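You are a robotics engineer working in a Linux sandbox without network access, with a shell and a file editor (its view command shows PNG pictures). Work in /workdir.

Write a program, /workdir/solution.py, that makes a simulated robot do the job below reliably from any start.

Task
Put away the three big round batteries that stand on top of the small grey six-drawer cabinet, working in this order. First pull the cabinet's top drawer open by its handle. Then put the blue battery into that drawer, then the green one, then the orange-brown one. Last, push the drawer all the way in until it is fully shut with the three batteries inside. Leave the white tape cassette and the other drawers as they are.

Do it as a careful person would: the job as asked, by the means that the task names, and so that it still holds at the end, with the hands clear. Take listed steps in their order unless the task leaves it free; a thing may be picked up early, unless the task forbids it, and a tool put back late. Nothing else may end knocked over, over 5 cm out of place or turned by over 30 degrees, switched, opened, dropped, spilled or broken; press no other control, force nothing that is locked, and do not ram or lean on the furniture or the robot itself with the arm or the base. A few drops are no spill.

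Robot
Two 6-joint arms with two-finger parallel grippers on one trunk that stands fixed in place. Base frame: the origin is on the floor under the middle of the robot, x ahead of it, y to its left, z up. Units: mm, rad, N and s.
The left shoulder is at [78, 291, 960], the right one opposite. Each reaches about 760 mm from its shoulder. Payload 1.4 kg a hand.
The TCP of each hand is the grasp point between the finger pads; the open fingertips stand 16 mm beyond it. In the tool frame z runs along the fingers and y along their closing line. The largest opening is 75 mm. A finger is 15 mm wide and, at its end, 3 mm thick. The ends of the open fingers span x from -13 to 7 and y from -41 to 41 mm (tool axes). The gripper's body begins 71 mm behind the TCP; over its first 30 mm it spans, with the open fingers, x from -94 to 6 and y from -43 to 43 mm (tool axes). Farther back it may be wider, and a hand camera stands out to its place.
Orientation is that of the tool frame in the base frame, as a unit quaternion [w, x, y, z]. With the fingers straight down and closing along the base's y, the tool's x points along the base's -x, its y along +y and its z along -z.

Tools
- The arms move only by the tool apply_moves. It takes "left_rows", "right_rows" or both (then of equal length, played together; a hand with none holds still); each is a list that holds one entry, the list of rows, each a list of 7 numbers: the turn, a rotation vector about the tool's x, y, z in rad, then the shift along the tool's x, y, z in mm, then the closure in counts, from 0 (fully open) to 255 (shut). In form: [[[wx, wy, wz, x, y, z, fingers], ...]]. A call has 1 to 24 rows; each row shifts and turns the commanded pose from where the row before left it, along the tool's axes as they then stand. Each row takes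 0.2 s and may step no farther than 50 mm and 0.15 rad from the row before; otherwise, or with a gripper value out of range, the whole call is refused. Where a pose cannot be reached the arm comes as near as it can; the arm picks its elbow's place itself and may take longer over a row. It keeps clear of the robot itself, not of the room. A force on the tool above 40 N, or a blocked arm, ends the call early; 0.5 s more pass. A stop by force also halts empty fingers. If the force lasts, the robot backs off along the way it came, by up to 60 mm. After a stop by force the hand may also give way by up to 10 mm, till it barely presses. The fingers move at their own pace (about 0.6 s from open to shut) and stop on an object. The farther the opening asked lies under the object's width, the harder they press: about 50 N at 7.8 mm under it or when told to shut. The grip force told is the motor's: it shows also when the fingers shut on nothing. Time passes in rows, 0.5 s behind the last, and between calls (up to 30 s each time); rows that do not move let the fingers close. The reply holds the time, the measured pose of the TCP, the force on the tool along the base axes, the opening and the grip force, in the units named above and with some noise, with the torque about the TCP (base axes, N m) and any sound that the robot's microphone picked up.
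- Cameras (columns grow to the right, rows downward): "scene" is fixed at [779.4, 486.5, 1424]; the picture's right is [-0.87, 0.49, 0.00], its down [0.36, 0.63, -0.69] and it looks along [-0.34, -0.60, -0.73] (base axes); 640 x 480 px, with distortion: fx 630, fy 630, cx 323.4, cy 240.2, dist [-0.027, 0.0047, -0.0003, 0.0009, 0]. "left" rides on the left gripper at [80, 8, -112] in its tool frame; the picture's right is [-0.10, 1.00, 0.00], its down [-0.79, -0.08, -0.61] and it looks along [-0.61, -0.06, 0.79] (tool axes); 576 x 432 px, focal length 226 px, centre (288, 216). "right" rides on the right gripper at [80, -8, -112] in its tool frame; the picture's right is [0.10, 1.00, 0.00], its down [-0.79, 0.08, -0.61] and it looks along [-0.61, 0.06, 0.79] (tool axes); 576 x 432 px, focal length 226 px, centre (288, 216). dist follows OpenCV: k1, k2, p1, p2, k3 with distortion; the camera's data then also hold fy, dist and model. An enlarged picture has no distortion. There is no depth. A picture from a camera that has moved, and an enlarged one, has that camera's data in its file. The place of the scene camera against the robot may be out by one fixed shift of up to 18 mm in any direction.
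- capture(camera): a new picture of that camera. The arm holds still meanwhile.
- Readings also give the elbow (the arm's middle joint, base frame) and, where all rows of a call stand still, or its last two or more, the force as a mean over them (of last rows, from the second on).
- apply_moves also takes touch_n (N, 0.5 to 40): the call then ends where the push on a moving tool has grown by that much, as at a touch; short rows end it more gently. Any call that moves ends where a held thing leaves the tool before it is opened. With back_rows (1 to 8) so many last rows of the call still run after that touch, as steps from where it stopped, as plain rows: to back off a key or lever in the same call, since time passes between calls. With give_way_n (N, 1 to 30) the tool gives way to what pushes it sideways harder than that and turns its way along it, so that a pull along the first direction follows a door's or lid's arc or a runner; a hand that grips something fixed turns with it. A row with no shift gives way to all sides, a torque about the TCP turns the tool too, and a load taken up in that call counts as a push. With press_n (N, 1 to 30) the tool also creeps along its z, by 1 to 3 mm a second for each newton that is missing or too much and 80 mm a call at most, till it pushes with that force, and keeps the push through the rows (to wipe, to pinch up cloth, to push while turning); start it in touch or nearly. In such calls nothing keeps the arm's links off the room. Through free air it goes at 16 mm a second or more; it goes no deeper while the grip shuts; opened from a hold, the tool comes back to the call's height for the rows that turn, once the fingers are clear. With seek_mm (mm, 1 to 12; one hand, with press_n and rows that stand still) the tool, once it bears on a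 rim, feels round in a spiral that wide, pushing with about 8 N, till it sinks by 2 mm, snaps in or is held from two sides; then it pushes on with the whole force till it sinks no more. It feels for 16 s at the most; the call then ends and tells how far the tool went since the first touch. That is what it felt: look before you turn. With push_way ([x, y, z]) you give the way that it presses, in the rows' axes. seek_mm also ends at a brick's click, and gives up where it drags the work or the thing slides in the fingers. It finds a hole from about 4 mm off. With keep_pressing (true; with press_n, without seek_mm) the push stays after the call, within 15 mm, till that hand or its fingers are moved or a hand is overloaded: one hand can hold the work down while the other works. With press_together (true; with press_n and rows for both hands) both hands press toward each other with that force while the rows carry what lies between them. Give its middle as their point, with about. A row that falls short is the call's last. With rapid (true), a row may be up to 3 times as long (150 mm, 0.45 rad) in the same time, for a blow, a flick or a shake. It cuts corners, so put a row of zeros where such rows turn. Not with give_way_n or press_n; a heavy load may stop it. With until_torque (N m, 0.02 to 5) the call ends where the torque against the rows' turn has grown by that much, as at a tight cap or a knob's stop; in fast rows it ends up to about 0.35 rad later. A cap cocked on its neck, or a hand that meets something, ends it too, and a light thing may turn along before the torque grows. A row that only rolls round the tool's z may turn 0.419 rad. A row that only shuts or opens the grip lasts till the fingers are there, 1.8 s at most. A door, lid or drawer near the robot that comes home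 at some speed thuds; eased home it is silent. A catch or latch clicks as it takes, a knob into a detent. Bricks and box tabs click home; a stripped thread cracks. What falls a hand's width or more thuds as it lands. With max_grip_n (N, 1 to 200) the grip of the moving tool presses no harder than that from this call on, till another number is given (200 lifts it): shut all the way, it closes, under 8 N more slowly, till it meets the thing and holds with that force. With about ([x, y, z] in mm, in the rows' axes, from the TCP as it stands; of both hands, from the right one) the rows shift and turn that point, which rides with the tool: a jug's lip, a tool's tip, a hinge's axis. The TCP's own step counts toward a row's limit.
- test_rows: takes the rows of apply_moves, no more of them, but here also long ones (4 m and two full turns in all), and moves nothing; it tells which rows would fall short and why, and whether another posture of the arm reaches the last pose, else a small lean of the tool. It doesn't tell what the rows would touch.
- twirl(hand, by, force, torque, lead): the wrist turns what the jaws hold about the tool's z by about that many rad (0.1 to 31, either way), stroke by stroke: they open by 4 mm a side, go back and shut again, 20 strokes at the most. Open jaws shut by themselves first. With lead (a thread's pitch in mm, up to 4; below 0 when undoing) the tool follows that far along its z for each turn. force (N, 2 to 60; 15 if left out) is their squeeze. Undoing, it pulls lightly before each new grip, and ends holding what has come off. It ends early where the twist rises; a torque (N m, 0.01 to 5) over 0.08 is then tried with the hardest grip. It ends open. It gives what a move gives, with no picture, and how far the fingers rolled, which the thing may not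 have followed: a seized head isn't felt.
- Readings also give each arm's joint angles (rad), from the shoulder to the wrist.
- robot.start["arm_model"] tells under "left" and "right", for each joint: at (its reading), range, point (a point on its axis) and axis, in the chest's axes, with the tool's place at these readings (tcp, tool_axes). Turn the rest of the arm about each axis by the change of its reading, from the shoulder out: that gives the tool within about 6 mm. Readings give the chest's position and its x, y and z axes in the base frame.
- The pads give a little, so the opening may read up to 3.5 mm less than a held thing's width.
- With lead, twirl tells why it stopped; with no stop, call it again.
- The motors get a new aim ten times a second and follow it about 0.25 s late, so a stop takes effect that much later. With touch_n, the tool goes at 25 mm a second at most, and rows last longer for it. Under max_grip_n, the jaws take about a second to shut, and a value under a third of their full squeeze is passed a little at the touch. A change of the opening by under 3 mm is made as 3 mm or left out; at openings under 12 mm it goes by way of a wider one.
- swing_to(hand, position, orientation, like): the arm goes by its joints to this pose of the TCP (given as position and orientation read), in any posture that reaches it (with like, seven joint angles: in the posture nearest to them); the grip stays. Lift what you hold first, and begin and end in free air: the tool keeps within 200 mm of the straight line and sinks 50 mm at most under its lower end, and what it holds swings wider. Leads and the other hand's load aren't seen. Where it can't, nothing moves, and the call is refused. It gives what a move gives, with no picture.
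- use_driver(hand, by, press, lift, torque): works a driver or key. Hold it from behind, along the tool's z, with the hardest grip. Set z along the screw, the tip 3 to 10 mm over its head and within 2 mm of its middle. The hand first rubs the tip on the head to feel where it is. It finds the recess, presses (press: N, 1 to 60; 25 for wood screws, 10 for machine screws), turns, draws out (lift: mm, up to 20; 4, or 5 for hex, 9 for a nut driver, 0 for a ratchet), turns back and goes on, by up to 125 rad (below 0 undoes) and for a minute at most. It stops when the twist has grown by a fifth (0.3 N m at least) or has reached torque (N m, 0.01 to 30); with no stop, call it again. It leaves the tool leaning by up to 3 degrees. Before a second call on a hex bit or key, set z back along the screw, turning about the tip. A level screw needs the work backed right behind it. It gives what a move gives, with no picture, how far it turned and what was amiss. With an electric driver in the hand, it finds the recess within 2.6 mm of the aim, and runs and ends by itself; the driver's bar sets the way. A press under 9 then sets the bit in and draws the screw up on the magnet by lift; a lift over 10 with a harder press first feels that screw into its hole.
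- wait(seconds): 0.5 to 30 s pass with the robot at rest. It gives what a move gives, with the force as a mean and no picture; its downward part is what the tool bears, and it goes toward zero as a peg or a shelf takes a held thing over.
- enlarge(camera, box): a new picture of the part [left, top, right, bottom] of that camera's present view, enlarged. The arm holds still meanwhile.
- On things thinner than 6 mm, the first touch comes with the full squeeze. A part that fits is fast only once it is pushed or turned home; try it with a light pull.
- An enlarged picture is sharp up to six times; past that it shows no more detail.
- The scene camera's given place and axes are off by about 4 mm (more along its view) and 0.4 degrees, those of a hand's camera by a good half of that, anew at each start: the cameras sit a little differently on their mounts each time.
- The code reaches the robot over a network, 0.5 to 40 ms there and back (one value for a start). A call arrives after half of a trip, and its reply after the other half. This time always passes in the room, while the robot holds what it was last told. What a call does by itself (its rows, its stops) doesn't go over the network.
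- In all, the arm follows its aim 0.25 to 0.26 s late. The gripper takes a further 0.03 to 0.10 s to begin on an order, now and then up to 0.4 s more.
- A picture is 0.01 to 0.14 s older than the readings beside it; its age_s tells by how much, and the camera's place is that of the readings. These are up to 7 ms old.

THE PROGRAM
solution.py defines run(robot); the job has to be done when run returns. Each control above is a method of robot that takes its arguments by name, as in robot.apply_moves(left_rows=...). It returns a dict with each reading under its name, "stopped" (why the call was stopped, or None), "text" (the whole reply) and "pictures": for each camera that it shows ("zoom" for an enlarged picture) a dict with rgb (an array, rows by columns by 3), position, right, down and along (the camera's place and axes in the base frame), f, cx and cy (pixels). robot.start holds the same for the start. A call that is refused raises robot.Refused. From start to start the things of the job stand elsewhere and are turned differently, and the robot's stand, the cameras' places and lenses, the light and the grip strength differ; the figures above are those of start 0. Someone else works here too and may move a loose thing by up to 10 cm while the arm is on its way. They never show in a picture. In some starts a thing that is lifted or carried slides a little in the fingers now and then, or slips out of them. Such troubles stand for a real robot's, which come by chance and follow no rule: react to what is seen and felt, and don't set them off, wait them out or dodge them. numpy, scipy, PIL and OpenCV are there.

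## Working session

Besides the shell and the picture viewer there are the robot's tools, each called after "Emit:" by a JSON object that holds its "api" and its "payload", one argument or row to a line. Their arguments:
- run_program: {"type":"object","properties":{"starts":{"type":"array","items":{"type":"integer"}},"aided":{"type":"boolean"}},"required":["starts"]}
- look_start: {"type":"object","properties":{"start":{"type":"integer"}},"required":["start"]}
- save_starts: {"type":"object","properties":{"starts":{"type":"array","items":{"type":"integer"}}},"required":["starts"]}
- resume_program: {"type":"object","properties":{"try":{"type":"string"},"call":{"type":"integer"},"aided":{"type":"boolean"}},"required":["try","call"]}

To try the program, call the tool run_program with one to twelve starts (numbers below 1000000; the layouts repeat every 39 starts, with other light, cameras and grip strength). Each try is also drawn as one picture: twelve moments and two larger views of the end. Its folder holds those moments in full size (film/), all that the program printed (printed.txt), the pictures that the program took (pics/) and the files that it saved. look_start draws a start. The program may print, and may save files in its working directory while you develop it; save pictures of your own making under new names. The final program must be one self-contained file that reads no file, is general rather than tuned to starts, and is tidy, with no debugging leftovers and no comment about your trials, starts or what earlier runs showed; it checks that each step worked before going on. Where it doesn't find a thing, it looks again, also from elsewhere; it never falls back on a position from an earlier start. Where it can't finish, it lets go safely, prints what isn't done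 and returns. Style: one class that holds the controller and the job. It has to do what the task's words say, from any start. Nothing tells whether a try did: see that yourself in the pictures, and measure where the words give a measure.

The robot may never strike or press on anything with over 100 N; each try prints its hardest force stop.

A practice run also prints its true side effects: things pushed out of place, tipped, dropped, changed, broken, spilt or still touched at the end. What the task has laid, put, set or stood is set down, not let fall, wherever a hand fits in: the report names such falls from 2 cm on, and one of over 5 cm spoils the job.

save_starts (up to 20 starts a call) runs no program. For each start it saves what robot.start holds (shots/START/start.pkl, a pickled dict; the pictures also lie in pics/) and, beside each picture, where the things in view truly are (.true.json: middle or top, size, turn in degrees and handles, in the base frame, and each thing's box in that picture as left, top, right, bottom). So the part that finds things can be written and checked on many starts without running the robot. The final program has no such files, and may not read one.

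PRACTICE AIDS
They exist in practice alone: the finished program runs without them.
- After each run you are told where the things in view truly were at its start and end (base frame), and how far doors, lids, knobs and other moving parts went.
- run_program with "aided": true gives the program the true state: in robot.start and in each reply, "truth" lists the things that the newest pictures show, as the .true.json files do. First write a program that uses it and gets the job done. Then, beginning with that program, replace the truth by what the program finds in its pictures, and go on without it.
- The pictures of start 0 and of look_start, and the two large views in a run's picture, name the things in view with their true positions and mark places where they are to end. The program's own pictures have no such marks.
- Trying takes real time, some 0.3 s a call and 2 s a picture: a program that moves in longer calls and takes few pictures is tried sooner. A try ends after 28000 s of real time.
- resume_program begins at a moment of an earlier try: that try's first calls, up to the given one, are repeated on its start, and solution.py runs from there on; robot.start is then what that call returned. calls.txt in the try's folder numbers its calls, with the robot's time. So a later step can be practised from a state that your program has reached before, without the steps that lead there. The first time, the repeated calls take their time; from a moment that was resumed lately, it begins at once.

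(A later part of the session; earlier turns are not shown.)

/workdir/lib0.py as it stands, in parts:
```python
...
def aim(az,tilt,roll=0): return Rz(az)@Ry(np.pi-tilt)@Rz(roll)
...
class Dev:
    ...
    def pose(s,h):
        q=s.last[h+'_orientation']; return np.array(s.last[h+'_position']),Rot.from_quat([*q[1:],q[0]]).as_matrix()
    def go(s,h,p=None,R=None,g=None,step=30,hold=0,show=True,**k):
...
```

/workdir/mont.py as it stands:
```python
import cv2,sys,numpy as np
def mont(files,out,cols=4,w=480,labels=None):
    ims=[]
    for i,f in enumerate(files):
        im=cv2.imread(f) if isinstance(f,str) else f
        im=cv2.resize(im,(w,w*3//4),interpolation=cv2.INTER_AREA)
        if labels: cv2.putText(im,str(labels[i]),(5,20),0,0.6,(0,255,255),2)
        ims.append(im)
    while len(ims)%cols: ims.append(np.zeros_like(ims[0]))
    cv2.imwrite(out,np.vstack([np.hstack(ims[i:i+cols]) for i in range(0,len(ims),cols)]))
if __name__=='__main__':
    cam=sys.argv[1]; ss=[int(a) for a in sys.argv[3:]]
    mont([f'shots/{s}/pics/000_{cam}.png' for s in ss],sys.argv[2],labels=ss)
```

```bash
cd /workdir; cat $(ls -d runs/* | tail -1)/printed.txt | sed "s/\"right joints allow a turn about the tool's z of: [^\"]*\"//"
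```

```text
[0.61 0.41 0.   1.59 1.14 1.58 0.61] [0.611, 0.412, 0.0, 1.588, 1.136, 1.578, 0.609]
[0.29 0.24 0.   1.62 1.29 1.56 0.28] [0.286, 0.237, 0.0, 1.616, 1.286, 1.562, 0.284]
2.2 l cmd [300. 300. 950.] err [ 2.2  0.3 -0.6] [ 0.46 -0.12  0.23] F [3.4, -0.6, 0.7] w 75.0 0.1 d 349.5 350.4 
3.3 r cmd [ 396.6 -204.3  905.6] err [-2.6  0.7  2. ] [-0.    0.12 -0.11] F [-9.4, -0.8, -1.2] w 75.0 0.0 d 415.8 415.0 
4.0 r cmd [ 396.6 -204.3  905.6] err [-2.6  0.5  1.8] [-0.    0.12 -0.11] F [-4.9, -1.3, -0.4] w 75.0 0.0 d 415.8 414.8 
4.7 r cmd [ 396.6 -204.3  905.6] err [-2.5  0.5  1.8] [-0.    0.12 -0.11] F [-4.9, -0.1, -1.1] w 75.0 0.2 d 415.8 414.9 
5.5 r cmd [ 396.6 -204.3  905.6] err [-2.5  0.5  1.8] [-0.    0.12 -0.11] F [-4.7, -0.6, -1.3] w 75.0 0.1 d 415.8 414.9 
6.2 r cmd [ 394.6 -204.3  905.6] err [0.3 0.6 1.6] [ 0.   -0.11 -0.12] F [-1.0, 1.3, 0.6] w 75.0 0.1 d 414.1 414.8 
6.9 r cmd [ 392.6 -204.3  905.6] err [1.  0.4 0.4] [-0.    0.12 -0.11] F [3.2, 0.6, 1.1] w 75.0 0.2 d 412.3 413.8 
7.6 r cmd [ 390.6 -204.3  905.6] err [-0.1  0.  -2.2] [-0.23  0.57 -0.11] F [3.4, 1.3, 0.0] w 75.0 0.1 d 410.6 411.6 
8.4 r cmd [ 388.6 -204.3  905.6] err [ 0.2  0.2 -2.8] [-0.23  0.69  0.  ] F [6.3, 1.6, -0.4] w 75.0 0.1 d 408.9 410.3 
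9.1 r cmd [ 386.6 -204.3  905.6] err [ 0.6 -0.2 -2.8] [-0.23  0.69  0.  ] F [5.0, 1.2, 0.0] w 75.0 0.0 d 407.2 408.8 
9.8 r cmd [ 384.6 -204.3  905.6] err [ 0.  -0.4 -3.3] [-0.23  0.69  0.12] F [6.4, 1.5, 1.2] w 75.0 0.1 d 405.4 406.3 
10.6 r cmd [ 382.6 -204.3  905.6] err [ 0.5 -0.5 -3.1] [-0.23  0.69  0.12] F [5.8, 1.5, -0.4] w 75.0 0.1 d 403.7 405.1 
11.3 r cmd [ 380.6 -204.3  905.6] err [ 1.3 -0.5 -2.4] [-0.23  0.57  0.12] F [5.9, 0.8, 1.3] w 75.0 0.1 d 402.0 404.0 
12.0 r cmd [ 380.6 -202.3  905.6] err [ 0.7 -1.2 -2.3] [-0.23  0.57  0.12] F [4.0, 0.7, -0.3] w 75.0 0.1 d 402.4 403.8 
12.7 r cmd [ 380.6 -200.3  905.6] err [ 0.4 -1.5 -2.6] [-0.23  0.69  0.12] F [-0.8, -2.0, -1.4] w 75.0 0.1 d 402.9 404.2 
13.4 r cmd [ 380.6 -198.3  905.6] err [-0.2 -1.4 -2.3] [-0.23  0.57  0.12] F [2.5, 0.4, 0.2] w 75.0 0.0 d 403.3 403.9 
14.2 r cmd [ 380.6 -196.3  905.6] err [-0.5 -1.9 -2.3] [-0.23  0.57  0.12] F [0.7, 0.2, -0.7] w 75.0 0.1 d 403.8 404.0 
14.9 r cmd [ 380.6 -194.3  905.6] err [-1.2 -1.5 -2.2] [-0.23  0.57  0.12] F [0.9, -1.4, -1.0] w 75.0 0.1 d 404.3 404.0 
15.6 r cmd [ 380.6 -192.3  905.6] err [-1.4 -1.5 -2.4] [-0.23  0.57  0.12] F [0.4, -0.9, -1.0] w 75.0 0.0 d 404.8 404.2 
17.5 r cmd [ 475.87 -241.24  800.  ] err [2.53 1.24 5.3 ] [-0.01 -0.58 -0.33] F [-2.5, 0.8, 2.3] w 75.0 0.1 d 325.6 326.9 
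[0.143, 0.483, 0.0, 2.011, 0.115, 1.578, 0.009] []
18.6 r cmd [ 555.08 -230.05  780.  ] err [-3.08 -0.35  3.1 ] [-0.28  0.18 -0.2 ] F [-6.2, -0.6, 3.0] w 75.0 0.1 d 341.8 339.7 
[0.143, 0.672, 0.0, 1.946, -0.258, 1.58, 0.002] []
19.8 r cmd [ 614.49 -221.66  740.  ] err [ 0.61 -0.34  6.2 ] [-0.22 -0.64 -0.21] F [-5.5, 0.1, 2.8] w 75.0 0.1 d 401.6 399.8 
[0.141, 0.941, 0.0, 1.609, -0.204, 1.578, 0.0] []
20.9 r cmd [ 693.71 -210.46  760.  ] err [-1.71  0.26  4.3 ] [-0.17  0.07 -0.19] F [-4.4, 0.2, 1.4] w 75.0 0.0 d 435.8 434.0 
[0.143, 1.1, 0.0, 1.382, -0.386, 1.578, 0.0] []
22.1 r cmd [ 753.12 -202.07  740.  ] err [ 1.18 -0.03  9.3 ] [-0.04 -0.69 -0.21] F [-13.1, -1.9, 3.9] w 75.0 0.2 d 487.1 485.5 
[0.141, 1.381, 0.0, 0.93, -0.318, 1.576, 0.0] []
22.8 r cmd [ 777.87 -198.57  740.  ] err [ 0.43 -0.33  5.8 ] [-0.07 -0.28 -0.21] F [-16.0, -2.3, 4.7] w 75.0 0.1 d 511.8 510.8 
[0.141, 1.573, 0.0, 0.532, -0.103, 1.576, 0.0] []
23.5 r cmd [ 784.8  -197.59  740.  ] err [-1.2  -0.51  4.9 ] [-0.07 -0.38 -0.22] F [-1.1, 0.0, 1.8] w 75.0 0.1 d 518.7 516.0 
[0.141, 1.691, 0.0, 0.291, 0.017, 1.574, 0.0] []
24.3 r cmd [ 790.74 -196.75  740.  ] err [-7.04 -1.45  5.2 ] [-0.07 -0.38 -0.22] F [-0.5, 0.6, 0.8] w 75.0 0.0 d 524.6 516.1 
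[0.141, 1.691, 0.0, 0.291, 0.017, 1.576, 0.0] ['right hand out of reach, approached as far as the arm can: row 1 (row 1: the arm is stretched; short by 6.0 mm and 0.0 rad)', ]
25.0 r cmd [ 796.68 -195.91  740.  ] err [-12.98  -2.29   5.2 ] [-0.07 -0.38 -0.22] F [-0.2, -0.3, 1.3] w 75.0 0.1 d 530.6 516.1 
[0.141, 1.691, 0.0, 0.291, 0.017, 1.576, 0.0] ['right hand out of reach, approached as far as the arm can: row 1 (row 1: the arm is stretched; short by 6.0 mm and 0.0 rad)', ]
25.7 r cmd [ 802.62 -195.08  740.  ] err [-18.92  -3.12   5.2 ] [-0.07 -0.38 -0.22] F [-0.8, 1.0, 0.9] w 75.0 0.1 d 536.5 516.1 
[0.141, 1.691, 0.0, 0.291, 0.017, 1.576, 0.0] ['right hand out of reach, approached as far as the arm can: row 1 (row 1: the arm is stretched; short by 6.0 mm and 0.0 rad)', ]
26.7 r cmd [ 753.12 -202.07  740.  ] err [-17.72  -2.03   0.4 ] [-0.08 -0.19 -0.21] F [11.3, 1.6, -3.7] w 75.0 0.1 d 487.1 469.1 
[0.143, 1.319, 0.0, 1.103, -0.419, 1.578, 0.0] []
28.7 r cmd [ 555.08 -230.05  780.  ] err [-19.38  -1.85  -3.  ] [ 0.01 -0.01  0.03] F [3.5, 0.4, -3.4] w 75.0 0.1 d 341.8 322.1 
[0.143, 0.646, 0.0, 2.035, -0.325, 1.571, 0.002] []
31.6 r cmd [460. -70. 760.] err [-21.6  -2.5   2.2] [ 0.48 -0.07 -0.31] F [-4.5, -4.9, 1.4] w 75.0 0.1 d 384.2 366.0 
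[0.721, 0.747, 0.0, 1.808, 0.244, 1.85, -0.892]
33.0 r cmd [500. -70. 660.] err [-22.3  -2.4   5.1] [-0.44 -0.16 -0.26] F [-4.1, -3.0, 4.1] w 75.0 0.0 d 421.8 403.5 
[0.667, 1.103, 0.0, 1.588, 0.099, 1.843, -0.951]
36.1 r cmd [430. -70. 800.] err [-20.   -2.1  -4.4] [-0.48  0.04  0.6 ] F [4.3, 3.9, -1.3] w 75.0 0.1 d 371.8 355.0 
39.3 r cmd [460. -70. 760.] err [-18.   -2.1   3.9] [-0.12 -0.66  0.55] F [-1.0, -0.3, 3.5] w 75.0 0.2 d 331.2 313.0 
[0.534, 0.609, 0.0, 2.08, 0.058, 1.791, 2.051]
40.7 r cmd [500. -70. 660.] err [-21.4  -3.2   2.2] [-0.04 -0.08 -0.18] F [-3.9, -1.4, 3.3] w 75.0 0.1 d 374.2 353.8 
[0.485, 1.005, 0.0, 1.871, -0.126, 1.773, 2.019]
43.8 r cmd [430. -70. 800.] err [-22.8  -6.2  -8.2] [-0.06  0.99 -0.25] F [-2.7, -2.4, -2.0] w 75.0 0.0 d 371.8 352.4 
46.6 r cmd [ 300. -300.  950.] err [-20.7  -3.5  -4.4] [-0.46  0.34 -0.11] F [1.1, 0.0, -1.0] w 75.0 0.2 d 350.4 332.9 
49.5 l cmd [430. -20. 850.] err [-1.7  2.6  3.1] [-0.22  0.09  0.43] F [0.5, 0.4, 0.8] w 75.0 0.0 d 406.8 404.7 
[0.73, 0.609, 0.0, 1.58, 0.438, 1.674, 0.187]
51.1 l cmd [530. -20. 780.] err [-3.1  2.2  3. ] [0.12 0.22 0.18] F [-4.5, 3.0, 1.7] w 75.0 0.1 d 410.6 408.0 
[0.611, 0.869, 0.0, 1.557, -0.061, 1.635, 0.065]
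52.2 l cmd [610. -20. 740.] err [-3.3 -1.8  4.3] [-0.11  0.31 -0.02] F [-8.5, 5.4, 3.9] w 75.0 0.1 d 447.0 445.2 
[0.532, 1.147, 0.0, 1.3, -0.262, 1.578, 0.007]
54.2 l cmd [430. -70. 800.] err [-1.4  3.7 -4. ] [0.34 0.51 0.07] F [-5.8, 7.0, -0.8] w 75.0 0.1 d 466.8 465.1 
[0.824, 0.969, 0.0, 1.136, 0.742, 1.883, 0.777]
57.3 l cmd [460. -70. 760.] err [1.5 0.7 3.4] [-0.47  0.01  0.64] F [-6.7, 9.4, 1.3] w 75.0 0.1 d 489.1 489.4 
[0.894, 1.203, 0.0, 0.888, 0.764, 1.904, -0.714]
58.5 l cmd [490. -70. 680.] err [ 1.  -1.9  5.2] [-0.28 -0.66  0.52] F [-7.5, 7.9, 3.0] w 75.0 0.1 d 510.1 510.2 
[0.859, 1.527, 0.0, 0.548, 0.761, 1.902, -0.756]
61.6 l cmd [430. -70. 800.] err [-1.8 -0.9 -7.1] [ 0.82  0.4  -0.52] F [3.7, -4.2, -2.2] w 75.0 0.1 d 466.8 468.5 
[0.833, 0.99, 0.0, 1.11, 0.749, 1.89, 0.773]
64.6 l cmd [460. -70. 760.] err [-5.2  1.1  0.7] [  6.09   0.49 -12.46] F [2.0, -2.4, -1.0] w 75.0 0.0 d 420.9 426.5 
[0.773, 0.925, 0.0, 1.436, 0.468, 1.869, 2.054]
65.7 l cmd [490. -70. 680.] err [-5.   2.4  9.4] [  5.91  -0.26 -12.01] F [-6.7, 4.7, 3.9] w 75.0 0.0 d 445.2 445.6 
[0.731, 1.159, 0.0, 1.295, 0.353, 1.862, 2.019]
```

```bash
cd /workdir
python3 - <<'E'
import pickle
from mont import mont
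L=pickle.load(open('runs/004_start1/log.pkl','rb'))
print(len(L))
I=[0,2,3,4,7,8,9,10,12,13,15,20]
mont([L[i]['pic']['rgb'][...,::-1] for i in I],'v/m1.jpg',labels=I)
E
```

```text
24
```

View /workdir/v/m1.jpg

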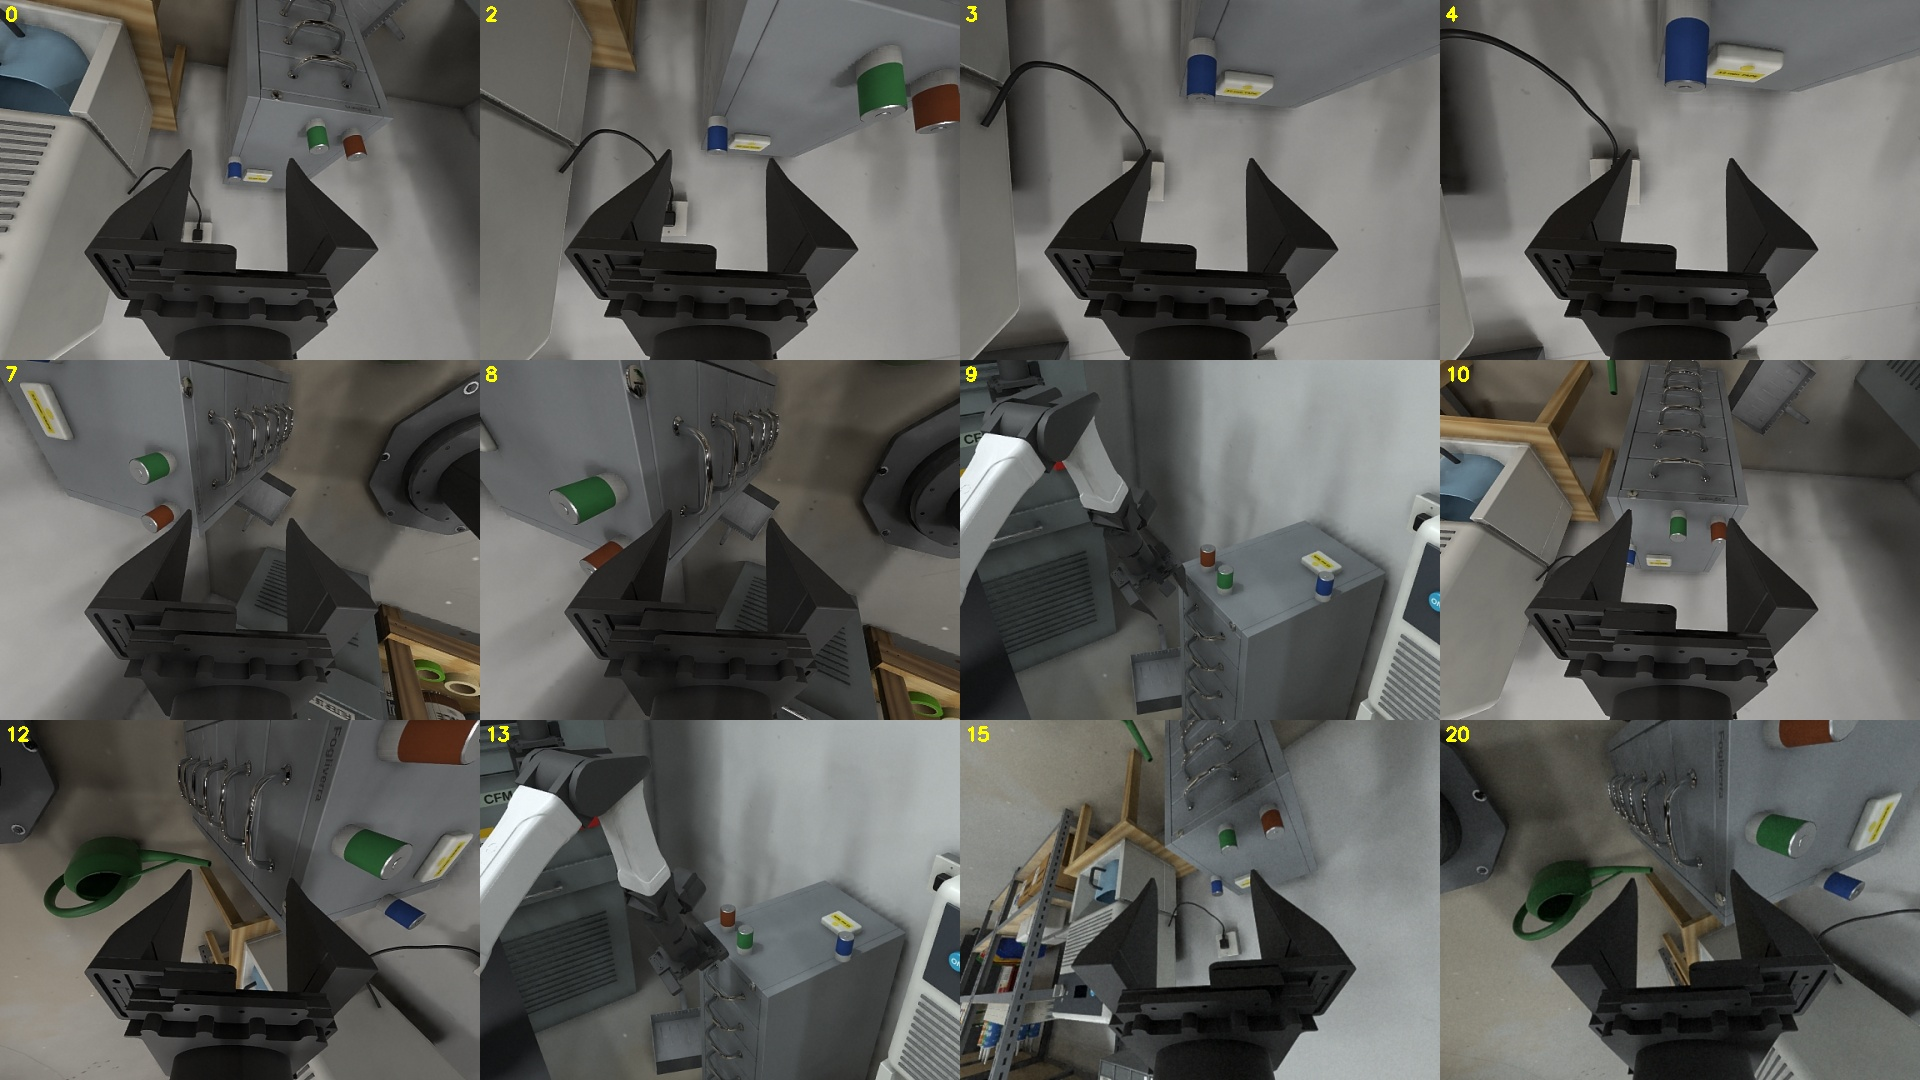

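```bash
cd /workdir; mkdir -p src; cat > src/a_base.py <<'E'
"""Put three batteries away in the top drawer of the small grey cabinet."""
import itertools

import cv2
import numpy as np
from scipy.ndimage import gaussian_filter1d
from scipy.optimize import least_squares
from scipy.spatial.transform import Rotation

# Cabinet frame (mm): origin on the floor under the middle of the front face,
# x into the cabinet, z up.
HALF_WIDTH, DEPTH, TOP = 140.0, 400.0, 620.0
SEAM_Y = 118.0
DRAWER_TOP, DRAWER_PITCH = 599.0, 96.0
HANDLE_OUT, HANDLE_Z = 40.0, 552.0
CELL_RADIUS, CELL_HEIGHT = 16.5, 60.0
X, Y, Z = np.eye(3)


# ------------------------------------------------------------------ poses

def turn(rotvec):
    return Rotation.from_rotvec(rotvec).as_matrix()


def rotvec_of(matrix):
    return Rotation.from_matrix(matrix).as_rotvec()


def unit(v):
    return v / np.maximum(np.linalg.norm(v, axis=-1, keepdims=True), 1e-9)


def pose(position, axes):
    out = np.eye(4)
    out[:3, :3], out[:3, 3] = axes, position
    return out


def inverse(frame):
    return pose(-frame[:3, :3].T @ frame[:3, 3], frame[:3, :3].T)


def carry(frame, points):
    """Points given in `frame`, in the frame that `frame` is given in."""
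    return np.asarray(points, float) @ frame[:3, :3].T + frame[:3, 3]


def nudged(frame, shift, rotvec=(0, 0, 0)):
    """`frame` shifted, and turned about its own origin, along the outer axes."""
    return pose(frame[:3, 3] + shift, turn(rotvec) @ frame[:3, :3])


E
cat > src/b_view.py <<'E'
# ------------------------------------------------------------------ pictures

def make_view(picture):
    """A picture freed of distortion, with its pinhole camera."""
    rgb, f = np.asarray(picture["rgb"], np.uint8), float(picture["f"])
    centre = np.array([picture["cx"], picture["cy"]]) - 0.5
    if picture.get("dist") is not None and np.any(picture["dist"]):
        ideal = np.array([[f, 0, centre[0]], [0, f, centre[1]], [0, 0, 1]])
        real = ideal.copy()
        real[1, 1] = picture.get("fy", f)
        rgb = cv2.undistort(rgb, real, np.asarray(picture["dist"], float), None, ideal)
    axes = np.array([picture["right"], picture["down"], picture["along"]], float).T
    log = np.log(rgb.astype(np.float32) + 12)
    return {"rgb": rgb, "f": f, "centre": centre,
            "camera": pose(picture["position"], Rotation.from_matrix(axes).as_matrix()),
            "tone": np.dstack([log.mean(axis=2), log[..., 0] - log[..., 2]]),
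            "free": np.ones(rgb.shape[:2], bool)}


def project(view, camera, points):
    """Pixels of points; NaN for those behind the camera."""
    local = (np.asarray(points, float) - camera[:3, 3]) @ camera[:3, :3]
    return pixels_of(view, local)


def pixels_of(view, local):
    depth = np.where(local[..., 2:] > 15, local[..., 2:], np.nan)
    return view["centre"] + view["f"] * local[..., :2] / depth


def ray(view, camera, pixel):
    flat = (np.asarray(pixel, float) - view["centre"]) / view["f"]
    return unit(np.concatenate([flat, np.ones_like(flat[..., :1])], -1) @ camera[:3, :3].T)


def in_sight(view, pixels, margin=3):
    """Which pixels lie in the free part of the picture, and their rows and columns."""
    height, width = view["free"].shape
    col, row = np.moveaxis(np.nan_to_num(pixels, nan=-1e3), -1, 0)
    inside = (col > margin) & (col < width - 1 - margin) & (row > margin) & (row < height - 1 - margin)
    col, row = (np.where(inside, v + 0.5, 0).astype(int) for v in (col, row))
    return inside & view["free"][row, col], row, col


def sample(image, pixels):
    flat = np.nan_to_num(pixels).astype(np.float32).reshape(len(pixels), -1, 2)
    values = cv2.remap(image, flat, None, cv2.INTER_LINEAR, borderMode=cv2.BORDER_REPLICATE)
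    return values.reshape(pixels.shape[:-1] + image.shape[2:])


E
cat > src/c_cab.py <<'E'
# ------------------------------------------------------------------ seeing the cabinet

def cabinet_edges(slide):
    """The cabinet's straight edges as (end, end, is a dark seam)."""
    edges = [((0, -HALF_WIDTH, TOP), (0, HALF_WIDTH, TOP), False),
             ((DEPTH, -HALF_WIDTH, TOP), (DEPTH, HALF_WIDTH, TOP), False)]
    for side in (-1, 1):
        for y, seam in ((side * HALF_WIDTH, False), (side * SEAM_Y, True)):
            edges += [((0, y, TOP), (DEPTH, y, TOP), seam), ((0, y, 20), (0, y, TOP), seam)]
        y = side * HALF_WIDTH
        edges.append(((DEPTH, y, 200), (DEPTH, y, TOP), False))
    for row in range(6):
        z = DRAWER_TOP - row * DRAWER_PITCH
        edges.append(((0, -SEAM_Y, z), (0, SEAM_Y, z), True))
    return edges


def hidden_by(low, high, eye, points):
    """Which points a box hides from the eye."""
    way = points - eye
    way = np.where(np.abs(way) < 1e-6, 1e-6, way)
    a, b = (np.add(low, 0.3) - eye) / way, (np.subtract(high, 0.3) - eye) / way
    enter, leave = np.minimum(a, b).max(-1), np.maximum(a, b).min(-1)
    return (enter < leave) & (enter < 1) & (leave > 0)


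def edge_pieces(eye, slide, length=20.0):
    """Short pieces of the edges that the eye can see: middles, half vectors, seam flags."""
    middles, halves, seams = [], [], []
    for a, b, seam in cabinet_edges(slide):
        a, b = np.array(a, float), np.array(b, float)
        count = max(1, round(np.linalg.norm(b - a) / length))
        middles += [a + (b - a) * (i + 0.5) / count for i in range(count)]
        halves += [(b - a) / (2 * count)] * count
        seams += [seam] * count
    middles = np.array(middles)
    seen = ~hidden_by((0, -HALF_WIDTH, 0), (DEPTH, HALF_WIDTH, TOP), eye, middles)
    return middles[seen], np.array(halves)[seen], np.array(seams)[seen]


def line_maps(view, reach, bins=24):
    """For each direction, how near every pixel is to a straight line that runs that way."""
    grey = cv2.GaussianBlur(view["tone"][..., 0], (0, 0), 0.7)
    grey = np.clip((grey - 3.3) * 110, 0, 255).astype(np.uint8)
    found = cv2.createLineSegmentDetector(cv2.LSD_REFINE_STD, 0.8, 0.6, 0.6).detect(grey)[0]
    blank = np.full((bins,) + grey.shape, 255, np.uint8)
    for x0, y0, x1, y1 in ([] if found is None else found[:, 0]):
        if np.hypot(x1 - x0, y1 - y0) > 14:
            way = np.arctan2(y1 - y0, x1 - x0) / np.pi * bins
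            for k in (int(np.floor(way)), int(np.floor(way)) + 1):
                cv2.line(blank[k % bins], (round(x0), round(y0)), (round(x1), round(y1)), 0)
    near = [np.maximum(0, 1 - (cv2.distanceTransform(b, cv2.DIST_L2, 3) / reach) ** 2) for b in blank]
    return np.array([n - cv2.blur(n, (61, 61)) for n in near])


def best_cameras(view, axes, eyes, pieces, cost, keep, reach=7.0):
    """Of many camera poses, a few different ones that lay the pieces on lines in the picture."""
    maps = line_maps(view, reach)
    middles, halves = pieces[0].astype(np.float32), pieces[1].astype(np.float32)
    scores = []
    for first in range(0, len(eyes), 2000):
        a, e = (v[first:first + 2000].astype(np.float32) for v in (axes, eyes))
        local = (middles - e[:, None]) @ a
        at = pixels_of(view, local)
        way = np.nan_to_num(pixels_of(view, local + halves @ a) - at)
        ok, row, col = in_sight(view, at)
        k = np.round(np.arctan2(way[..., 1], way[..., 0]) / np.pi * len(maps)).astype(int) % len(maps)
        weight = np.minimum(np.linalg.norm(way, axis=-1) / 6, 1.5)
        scores.append((maps[k, row, col] * ok * weight).sum(1))
    chosen, layouts = [], []
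    for i in np.argsort(cost - np.concatenate(scores))[:300]:
        camera = pose(eyes[i], axes[i])
        layout = project(view, camera, middles)
        if all(np.nanmedian(np.linalg.norm(layout - other, axis=1)) > 1.5 * reach for other in layouts):
            chosen.append(camera)
            layouts.append(layout)
            if len(chosen) == keep:
                break
    return chosen


def match_pieces(view, camera, pieces, span):
    """Find each piece within `span` pixels of where it is expected.

    Returns the pieces' indices, the pixels found, the normals and the weights."""
    middles, halves, seams = pieces
    a, b = project(view, camera, middles - halves), project(view, camera, middles + halves)
    index = np.flatnonzero(in_sight(view, a)[0] & in_sight(view, b)[0])
    if not len(index):
        return index, np.zeros((0, 2)), np.zeros((0, 2)), np.zeros(0)
    a, b = a[index], b[index]
    normals = unit(b - a)[:, ::-1] * [1, -1]
    offsets = np.arange(-span - 4, span + 4.1, 0.5)
    along = a[:, None] + np.linspace(0.05, 0.95, 10)[:, None] * (b - a)[:, None]
    strips = along[:, None] + offsets[:, None, None] * normals[:, None, None]
    profile = sample(view["tone"], strips).mean(axis=2)
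    profile -= profile.mean(axis=1, keepdims=True)
    step = 2 * np.linalg.norm(gaussian_filter1d(profile, 1.8, axis=1, order=1), axis=2)
    valley = 6 * gaussian_filter1d(profile[..., 0], 2.0, axis=1, order=2)
    strength = np.where(seams[index, None], np.maximum(valley, 0), step)
    peak = (strength > np.roll(strength, 1, 1)) & (strength >= np.roll(strength, -1, 1))
    merit = peak * (np.abs(offsets) <= span) * np.sqrt(strength) * np.exp(-0.7 * (offsets / span) ** 2)
    k = np.clip(merit.argmax(axis=1), 1, len(offsets) - 2)
    before, here, after = (strength[np.arange(len(k)), k + i] for i in (-1, 0, 1))
    offset = offsets[k] + 0.25 * (before - after) / np.minimum(before - 2 * here + after, -1e-9)
    offset = np.clip(offset, -span, span)
    weights = (merit.max(axis=1) > 0) * here ** 2 / (here ** 2 + 0.008 ** 2)
    weights *= np.minimum(np.linalg.norm(b - a, axis=1) / 12, 1.5)
    return index, project(view, camera, middles[index]) + offset[:, None] * normals, normals, weights


def difference(frame, other):
    """The shift and the turn that take `other` to `frame`."""
    return np.r_[frame[:3, 3] - other[:3, 3], rotvec_of(frame[:3, :3] @ other[:3, :3].T)]


def refine_camera(view, camera, pieces, expected, information):
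    """Fit the camera's pose to the edges, given how well it is known already.

    Returns the pose, the support in the picture, the share of edges met, and the information."""
    total, support, share = information, 0.0, 0.0
    for span in (9, 7, 5, 3, 2):
        index, found, normals, weights = match_pieces(view, camera, pieces, span)
        if len(index) < 4:
            break
        points = pieces[0][index]
        for _ in range(4):
            arm = points - camera[:3, 3]
            local = arm @ camera[:3, :3]
            misfit = np.nan_to_num(((pixels_of(view, local) - found) * normals).sum(1), nan=99)
            slope = np.c_[normals, -(normals * local[:, :2]).sum(1) / local[:, 2]]
            slope = (slope * view["f"] / local[:, 2:]) @ camera[:3, :3].T
            jacobian = -np.c_[slope, np.cross(arm, slope)]
            trust = weights / (1 + (misfit / (0.45 * span)) ** 2) ** 2
            total = jacobian.T * trust @ jacobian + information
            change = np.linalg.solve(total, -jacobian.T @ (trust * misfit)
                                     - information @ difference(camera, expected))
            camera = nudged(camera, change[:3], change[3:])
        support = trust.sum()
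        share = np.mean((np.abs(misfit) < 1) & (weights > 0.1))
    away = difference(camera, expected)
    return camera, support - 0.3 * away @ information @ away, share, total


def track_camera(view, expected, slide, shift_sigma, turn_sigma):
    """The camera's pose in the cabinet frame, searched for around the expected one."""
    pieces = edge_pieces(expected[:3, 3], slide)
    limit = 3 * np.hypot(turn_sigma, shift_sigma / 400)
    pan, roll = (np.linspace(-limit, limit, 2 * int(limit / s + 0.5) + 1) for s in (6 / view["f"], 0.025))
    turns = np.array(list(itertools.product(pan, pan, roll)))
    turns = turns[np.linalg.norm(turns, axis=1) <= 1.2 * limit]
    starts = best_cameras(view, expected[:3, :3] @ turn(turns), np.tile(expected[:3, 3], (len(turns), 1)),
                          pieces, 3 * (turns ** 2).sum(1) / limit ** 2, keep=8)
    information = np.diag(np.repeat([shift_sigma, turn_sigma], 3) ** -2.0)
    return max((refine_camera(view, start, pieces, expected, information) for start in [expected] + starts),
               key=lambda fit: fit[1])


def search_cabinet(view, near):
    """The cabinet's pose in the base frame, with its top under the point `near`."""
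    camera, fits = view["camera"], []
    facing = np.arctan2(near[1], near[0])
    spots = np.array(list(itertools.product(np.arange(0, DEPTH, 12), np.arange(-HALF_WIDTH, HALF_WIDTH, 12), [0])))
    for sector in np.radians([-50, -25, 0, 25, 50]):
        frames = [turn((facing + sector + d) * Z) for d in np.radians(np.arange(-11.25, 12, 2.5))]
        axes = np.repeat([f.T @ camera[:3, :3] for f in frames], len(spots), axis=0)
        eyes = np.concatenate([(camera[:3, 3] - [near[0], near[1], 0]) @ f + spots for f in frames])
        for start in best_cameras(view, axes, eyes, edge_pieces(eyes.mean(0), 0, 40), 0, keep=3):
            information = np.diag(np.array([40, 40, 12, 0.007, 0.007, 0.1]) ** -2.0)
            fits.append(refine_camera(view, start, edge_pieces(start[:3, 3], 0), start, information))
    fits.sort(key=lambda fit: -fit[1])
    return camera @ inverse(fits[0][0]), fits


E
cat > dbg.py <<'E'
import glob,pickle,json,time,sys
from mont import mont
for _f in sorted(glob.glob('/workdir/src/[a-y]_*.py')): exec(compile(open(_f).read(),_f,'exec'))
np.set_printoptions(precision=1,suppress=True,linewidth=170)
def true_cab(truth):
    t=[t for t in truth if t['name'].startswith('top man')][0]; a=-np.array(t['axis']); a/=np.linalg.norm(a)
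    o=np.array(t['handles'][0])+(40+t['now'])*a; o[2]=0
    return pose(o,turn(np.arctan2(a[1],a[0])*Z))
def shot(s):
    return pickle.load(open(f'/workdir/shots/{s}/start.pkl','rb')),json.load(open(f'/workdir/shots/{s}/pics/000_scene.true.json'))['things']
def draw(view,cam,slide=0,im=None,col=(0,0,255)):
    im=view['rgb'][...,::-1].copy() if im is None else im
    m,h,s=edge_pieces(cam[:3,3],slide)[:3]
    for u in project(view,cam,m):
        if np.isfinite(u).all() and abs(u).max()<2000: cv2.circle(im,(round(u[0]*16),round(u[1]*16)),20,col,-1,cv2.LINE_AA,4)
    return im
def rpose(r,h):
    q=r[h+'_orientation']; return pose(r[h+'_position'],Rotation.from_quat([*q[1:],q[0]]).as_matrix())
def dd(a,b):
    d=difference(a,b); d[3:]=np.degrees(d[3:]); return d
E
cat > t1.py <<'E'
from dbg import *
for s in range(39):
    d,t=shot(s); C=true_cab(t); v=make_view(d['pictures']['scene'])
    near=np.mean([x['centre'] for x in t if 'cell' in x['name']],0)
    t0=time.time(); c,f=search_cabinet(v,near)
    oth=[x[1] for x in f if np.linalg.norm(dd(v['camera']@inverse(x[0]),c)[:3])>25]
    o=f'{s} {dd(c,C)} {f[0][1]:.0f} {f[0][2]:.2f} 2nd {oth[0]:.0f} {time.time()-t0:.1f}s'
    for h in ('left','right'):
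        v=make_view(d['pictures'][h]); r=track_camera(v,inverse(c)@v['camera'],0,15,.05)
        T=rpose(d,h); Tt=C@r[0]@inverse(v['camera'])@T
        o+=f' | {dd(Tt,T)} {r[1]:.0f} {r[2]:.2f}'
    print(o)
E
python3 t1.py
```

```text
0 [-18.1  -2.    5.8  -0.1   0.2  -0.4] 85 0.92 2nd 34 1.7s | [ 5.1 -4.9  3.4  0.6 -0.9  0.7] 62 0.70 | [ 7.8  5.5 -4.2 -0.8  1.1  1.8] 61 0.61
1 [-13.9  -3.8  -1.5   0.1   0.3   0.1] 129 0.88 2nd 49 2.1s | [17.2  3.1 -8.9  0.5  0.8 -3.3] 54 0.69 | [ 5.1  3.2  5.6  0.7  1.9 -3.4] 58 0.77
2 [-24.9   5.6  -1.1   0.    0.6   0.3] 131 0.83 2nd 73 2.5s | [ 0.3 -2.9 -9.  -0.  -0.4  5.9] 59 0.63 | [ 2.5 -2.1 -1.2 -1.6  0.5 -1.2] 68 0.79
3 [-3.3  6.3  1.2  0.2  0.1  0.1] 79 0.96 2nd 57 1.7s | [-31.9   8.8   0.8  -1.4  -0.8  -0.3] 57 0.67 | [-0.8  4.6  4.8 -2.   4.1 -0.9] 44 0.60
4 [ 0.7 18.1  6.2  0.2 -0.4  0.2] 148 0.94 2nd 89 2.5s | [ 0.6 -9.7 10.6  3.4  2.5 -0.6] 54 0.67 | [ 8.7 -2.3 -5.4 -1.5  1.4 -2.7] 57 0.73
5 [  2.6 -11.3   0.2  -0.2  -0.   -0. ] 93 0.98 2nd 73 2.0s | [ 8.6 -0.6 11.2  0.9  1.1  1.4] 57 0.71 | [ 3.5  5.6  3.9 -0.1 -0.4 -1.3] 65 0.73
6 [-5.7  3.4 -2.2 -0.1  0.7  1.6] 79 0.56 2nd 42 1.9s | [ -4.6  26.8 -13.   -1.1   0.4  -3.6] 40 0.48 | [-1.7 -2.2  2.7 -0.4  2.5  0.5] 70 0.74
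7 [-16.1 -19.1   4.9  -0.3   0.2   0.7] 74 0.65 2nd 53 2.0s | [ 5.1  8.7  7.6  1.7  5.6 -0.9] 71 0.68 | [-1.6  4.5  7.4  0.6 -3.1 -4.6] 65 0.74
8 [ 7.3  2.5  7.9  0.2 -0.1  0.1] 89 0.98 2nd 66 1.6s | [-0.7 -1.4  3.9 -0.9 -0.2  3.5] 78 0.83 | [ 9.5 -0.2 -8.6 -2.7  2.3  0.7] 60 0.74
9 [-0.6  3.5  1.1  0.1  0.1 -0.1] 131 0.86 2nd 76 1.8s | [-3.8 -0.5  4.5 -0.3 -1.2 -0.2] 82 0.65 | [-21.1 -12.8  -3.6   3.1  -2.6   1.9] 63 0.70
10 [ 0.6 -0.6  6.9  0.3 -0.   0.1] 133 0.89 2nd 72 1.8s | [9.6 7.6 1.1 3.9 1.  0.6] 53 0.77 | [ 3.1 -0.7  5.7 -1.9  2.   1.4] 70 0.77
11 [ 3.5  5.4  1.6  0.3 -0.2 -0. ] 109 0.75 2nd 54 1.9s | [-0.2  2.   7.7 -1.3  1.6  1.6] 74 0.76 | [ 6.9  7.9  4.3  0.8 -2.3 -0.3] 58 0.72
12 [-9.7  8.4  1.3  0.3  0.2  0.5] 91 0.75 2nd 43 2.7s | [ 1.1 -2.4 -8.2  0.  -3.  -1.2] 69 0.64 | [-11.7  -4.5  -0.4   1.9  -0.9  -0.3] 50 0.63
13 [  0.8 -15.    5.9  -0.6   0.2  -0.1] 134 0.83 2nd 82 2.0s | [ 5.6 -3.9  1.6 -0.4 -0.7 -4.6] 66 0.72 | [-1.2  4.9  9.9  2.2  0.8 -1.4] 64 0.79
14 [ 3.1  4.7 -1.5  0.2  0.1  0.3] 142 0.93 2nd 94 1.8s | [ 0.4 -3.1  9.1  0.4 -1.1 -2.4] 67 0.78 | [10.2  5.6  8.9 -0.7  2.9 -2.8] 50 0.63
15 [-5.9  2.6  9.9  0.3  0.2 -0.5] 130 0.80 2nd 72 2.3s | [14.6 18.1 -3.8 -0.3 -1.6 -2.4] 68 0.60 | [-7.5 -8.6  2.  -0.8  0.3  2.7] 64 0.73
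16 [ 1.  -5.   2.5  0.4 -0.5 -0.3] 105 0.69 2nd 31 1.9s | [7.8 9.2 6.  2.9 2.6 1.2] 65 0.65 | [ 1.9 -1.2  6.5  0.1  1.3 -0.1] 63 0.77
17 [ 7.9  3.4  5.7  0.4 -0.2  0.1] 138 0.91 2nd 61 1.7s | [-14.3  15.5  13.3  -0.3   2.   -0.7] 58 0.72 | [  6.   16.9 -11.3  -2.    0.2   2. ] 48 0.70
18 [-53.6 283.6  -8.6  -0.4  -0.3  -9.5] 58 0.51 2nd 53 2.1s | [  73.5 -323.9    9.2   -4.5   -1.2    7.9] 29 0.36 | [ 149.4 -294.4   -3.7   -5.5    1.6   15.5] 45 0.44
19 [10.3  3.2  5.8  0.3  0.  -0.2] 135 0.88 2nd 55 1.7s | [ 4.9 -4.3 -1.2 -0.6  0.1  0.2] 53 0.75 | [ 5.8  6.7  9.9  1.1 -2.5 -5. ] 57 0.69
20 [17.7  9.3 -3.7  0.2 -0.1  0.4] 117 0.73 2nd 87 1.8s | [ 9.8 10.2  4.9  3.9  2.1  2.8] 51 0.75 | [13.6 -2.8  9.9 -0.8  2.3  1.2] 54 0.65
21 [ 3.1  4.2  2.8  0.  -0.2 -0. ] 110 0.97 2nd 62 1.5s | [4.  2.  5.2 0.9 1.  1.2] 66 0.75 | [ 7.1  1.   7.5  0.2  1.3 -0.8] 60 0.74
22 [ 8.8  8.7  5.5 -0.1 -0.2  0. ] 140 0.91 2nd 64 1.7s | [ 2.7 -6.5  8.   1.1 -3.3  1.1] 66 0.70 | [ 2.1 -5.2  1.9  0.   1.6 -0.6] 52 0.62
23 [ 3.   8.3  4.6  0.1 -0.4 -0.1] 110 0.95 2nd 33 2.1s | [ 3.5  1.1  3.7  1.6 -0.3 -2. ] 70 0.76 | [ 0.8 -1.5  6.7 -0.6  1.  -3.2] 62 0.71
24 [-3.3 -0.5 -2.3  0.1 -0.  -0.4] 124 0.82 2nd 50 2.2s | [ 8.7 -0.6  8.   0.3  1.   1.9] 66 0.69 | [ 1.7  3.2 11.4 -1.3 -0.5  1.9] 54 0.63
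25 [ 2.4  6.9  8.   0.5 -0.  -0.1] 128 0.75 2nd 57 2.0s | [ 2.6  2.9  6.4  2.4 -0.4 -0.5] 80 0.81 | [ 0.2 -8.8  4.5 -3.4  2.3 -1.5] 58 0.74
26 [ 9.   9.7  3.7  0.2 -0.3 -0.2] 95 0.65 2nd 78 1.9s | [ 1.2  3.7  1.9  1.1 -3.8  0.1] 80 0.63 | [-2.  -3.1 -0.  -0.6 -0.2  0.3] 84 0.84
27 [ -4.4 -15.1   6.6  -0.5  -0.2  -0.4] 103 0.94 2nd 76 1.5s | [ 6.4  1.5  3.8 -0.   0.8  0.5] 62 0.74 | [-1.4 -3.2  2.3 -2.   1.6 -0.3] 74 0.72
28 [-84.2 139.7 -16.5  -0.2  -0.1  -9.3] 57 0.48 2nd 51 2.0s | [  74.6 -134.1    8.6    6.3    9.1   11.1] 37 0.51 | [ 124.  -197.3   -0.4   -5.7    2.5    4.4] 29 0.31
29 [ 15.9 -12.3   5.6   0.1  -0.2   0.6] 105 0.98 2nd 70 1.7s | [ 5.3  5.6  3.2  1.4  0.7 -1.8] 67 0.83 | [-1.8  2.7  2.   1.   0.5 -3.5] 73 0.67
30 [12.1  9.5 11.2  0.7 -0.2  0.1] 78 0.72 2nd 57 1.9s | [ 3.7  4.1  1.6  1.4  3.3 -3.1] 74 0.76 | [ 4.9  3.1  7.4 -2.   2.6  1.5] 51 0.67
31 [19.8  7.2  4.7  0.2 -0.4  0.4] 110 0.94 2nd 85 1.7s | [ 0.6 -4.2  4.  -1.2  0.2  3.4] 62 0.75 | [ 4.4  0.9  5.6  2.4  3.2 -3.7] 76 0.69
32 [ 1.5  9.   0.8  0.  -0.4  0.6] 48 0.43 2nd 44 1.9s | [10.8 -5.8  1.4 -1.8 -1.2  1.4] 66 0.72 | [-7.   0.6  0.1  0.9 -0.1  0.1] 53 0.69
33 [-3.1 -6.3  1.1 -0.3 -0.1  0.7] 128 0.91 2nd 53 1.8s | [ 6.1  7.8  4.8  3.6  3.8 -0.2] 60 0.78 | [ 5.4 -1.9  9.2 -1.4  4.1  0.6] 51 0.59
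34 [10.9  6.6 -4.4 -0.  -0.1  0.3] 77 0.66 2nd 45 2.2s | [ 1.  -1.1  9.9  2.8  0.3 -3.4] 54 0.83 | [ 1.2 -4.5  3.4 -1.4  0.8 -1.7] 63 0.75
35 [-1.2 -3.   8.5 -0.3 -0.   0. ] 109 0.92 2nd 34 1.5s | [11.7  9.7 -7.9 -1.3 -3.2 -0.3] 45 0.60 | [ 16.9 -10.8   1.7  -0.6   3.4   1.4] 49 0.51
36 [-11.9   0.4  -2.1  -0.    0.5   0. ] 135 0.93 2nd 88 2.5s | [-12.   18.3   0.1  -0.   -1.7  -2. ] 53 0.60 | [ 7.9 11.7 10.2 -0.6 -2.6 -6. ] 52 0.64
37 [-6.   8.   5.2 -0.   0.1 -0.1] 115 0.88 2nd 81 1.6s | [ 6.7  3.  13.6  2.3  5.2  0.3] 71 0.67 | [ 0.9 -0.8  3.2 -2.2  0.6  1.8] 57 0.66
38 [  1.5 -16.2   4.   -0.2   0.1  -0.3] 138 0.92 2nd 87 1.8s | [ 0.5 -0.7  6.8  1.9 -1.3 -4.3] 60 0.83 | [ 2.9  1.5  7.6 -0.5  1.1 -2.1] 62 0.78/workdir/src/c_cab.py:52: RuntimeWarning: overflow encountered in square
  near = [np.maximum(0, 1 - (cv2.distanceTransform(b, cv2.DIST_L2, 3) / reach) ** 2) for b in blank]
```

```bash
cd /workdir; sed -i 's/np.maximum(0, 1 - (cv2.distanceTransform(b, cv2.DIST_L2, 3) \/ reach) \*\* 2)/1 - np.minimum(cv2.distanceTransform(b, cv2.DIST_L2, 3) \/ reach, 1) ** 2/' src/c_cab.py
cat > t2.py <<'E'
from dbg import *
L=pickle.load(open('runs/004_start1/log.pkl','rb')); C=true_cab(shot(1)[1]); ims=[]
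for i,l in enumerate(L):
    h=l['cam']
    if h=='scene': continue
    v=make_view(l['pic']); m=np.ones((432,576),np.uint8); cv2.fillPoly(m,[np.array([(205,175),(371,175),(490,295),(490,432),(86,432),(86,295)])],0); v['free']=m>0
    r=track_camera(v,inverse(C)@v['camera'],0,12,.05)
    T=rpose(l['read'],h); Tt=C@r[0]@inverse(v['camera'])@T
    sg=np.sqrt(np.diag(np.linalg.inv(r[3]))); sg[3:]*=57
    print(i,h[0],np.array(l['read'][h+'_joint angles'])[[0,1,3,4,5,6]],dd(Tt,T),'tool',np.degrees(rotvec_of(T[:3,:3].T@Tt[:3,:3])),f'{r[1]:.0f} {r[2]:.2f}',sg[:3])
    if i in (0,2,8,12,17,20): ims.append(draw(v,r[0]))
mont(ims,'v/m1.jpg',cols=3,w=576)
E
python3 t2.py
```

```text
0 r [0.1 0.5 2.  0.1 1.6 0. ] [ 0.6 -0.4  1.2  2.2  1.5 -2. ] tool [-1.   1.2  2.9] 90 0.95 [1.3 1.2 1.1]
1 r [ 0.1  0.7  1.9 -0.3  1.6  0. ] [ 0.9 -1.3 -1.1  2.6  1.8 -1.1] tool [-1.2  1.4  2.7] 76 0.85 [0.8 0.6 0.9]
2 r [ 0.1  0.9  1.6 -0.2  1.6  0. ] [ 2.2 -1.9 -1.5  2.6  1.7 -1. ] tool [-1.2  1.3  2.7] 50 0.78 [0.7 0.7 2.5]
3 r [ 0.1  1.1  1.4 -0.4  1.6  0. ] [ 1.8 -2.  -4.1  2.7  1.7 -0.4] tool [-1.1  1.3  2.7] 45 0.75 [4.6 1.3 2.6]
4 r [ 0.1  1.4  0.9 -0.3  1.6  0. ] [-6.6 -3.2 -9.5  3.6  2.2  1.1] tool [-2.6  1.7  3.1] 33 0.58 [5.5 1.3 2.5]
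5 r [ 0.1  1.3  1.1 -0.4  1.6  0. ] [  0.1  -2.5 -18.1   5.6   1.8  -0.1] tool [-2.3  1.   5.3] 32 0.67 [6.6 1.2 2.5]
6 r [ 0.1  0.6  2.  -0.3  1.6  0. ] [ 1.5 -1.  -1.5  2.6  1.8 -1. ] tool [-1.2  1.4  2.7] 81 0.87 [0.8 0.6 0.9]
7 r [ 0.7  0.7  1.8  0.2  1.9 -0.9] [-0.6 -6.3 -4.   1.4  1.6 -2.7] tool [-1.6 -0.1  3. ] 79 0.82 [0.7 1.6 0.9]
8 r [ 0.7  1.1  1.6  0.1  1.8 -1. ] [-1.7 -5.3 -5.4  1.2  1.6 -2.2] tool [-1.6 -0.2  2.5] 70 0.84 [0.6 1.8 0.6]
10 r [0.6 0.6 1.9 0.3 1.8 0.6] [ 0.3 -3.5 -0.9  1.2  1.8 -1.9] tool [-0.4  1.8  2.2] 90 0.95 [1.5 2.1 0.8]
11 r [0.5 0.6 2.1 0.1 1.8 2.1] [ 0.  -6.7 -2.2  1.6  1.4 -1.9] tool [1.4 0.6 2.5] 79 0.81 [0.6 1.7 0.9]
12 r [ 0.5  1.   1.9 -0.1  1.8  2. ] [-6.7  1.5  3.1  2.6  0.6 -1.3] tool [0.6 1.8 2.2] 56 0.61 [0.7 2.6 0.7]
14 r [0.6 0.6 1.9 0.3 1.8 0.6] [ 0.2 -4.4 -1.9  1.5  1.6 -2.6] tool [-0.3  1.6  3. ] 83 0.96 [1.6 2.3 0.9]
15 l [0.7 0.6 1.6 0.4 1.7 0.2] [ 0.6  0.1  3.   1.9 -0.1 -1.6] tool [-0.7  0.8  2.2] 83 0.93 [1.4 1.8 1.3]
16 l [ 0.6  0.9  1.6 -0.1  1.6  0.1] [-2.2  0.9  2.1  2.3 -0.8 -1.7] tool [-0.5  0.5  2.8] 66 0.91 [0.8 1.3 1.3]
17 l [ 0.5  1.1  1.3 -0.3  1.6  0. ] [-1.3  3.1  1.2  2.5 -0.7 -1.4] tool [-0.3  0.6  2.9] 58 0.80 [0.7 1.1 1.2]
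18 l [0.8 1.  1.1 0.7 1.9 0.8] [ 3.2  1.6 -1.4  1.1  0.1 -2.5] tool [0.  0.  2.7] 86 0.93 [1.2 2.  0.8]
19 l [ 0.9  1.2  0.9  0.8  1.9 -0.7] [ 2.3  4.8 -0.4  1.1 -0.3 -1.8] tool [-0.3  0.2  2.1] 66 0.75 [0.6 1.8 0.9]
20 l [ 0.9  1.5  0.5  0.8  1.9 -0.8] [-0.5  4.3 -2.9  1.3 -0.3 -2.2] tool [-0.3  0.3  2.5] 58 0.72 [0.5 2.  0.7]
21 l [0.8 1.  1.1 0.7 1.9 0.8] [ 1.2  1.4 -0.9  1.6  0.4 -2. ] tool [-0.6  0.4  2.5] 86 0.94 [1.2 1.9 0.8]
22 l [0.8 0.9 1.4 0.5 1.9 2.1] [-2.4  4.4  0.8  1.   0.1 -2.5] tool [-0.1  0.1  2.7] 79 0.87 [0.8 1.3 1. ]
23 l [0.7 1.2 1.3 0.4 1.9 2. ] [-2.4  5.7  1.5  1.   0.2 -2.2] tool [-0.2  0.1  2.4] 76 0.80 [0.5 0.8 0.6]
```

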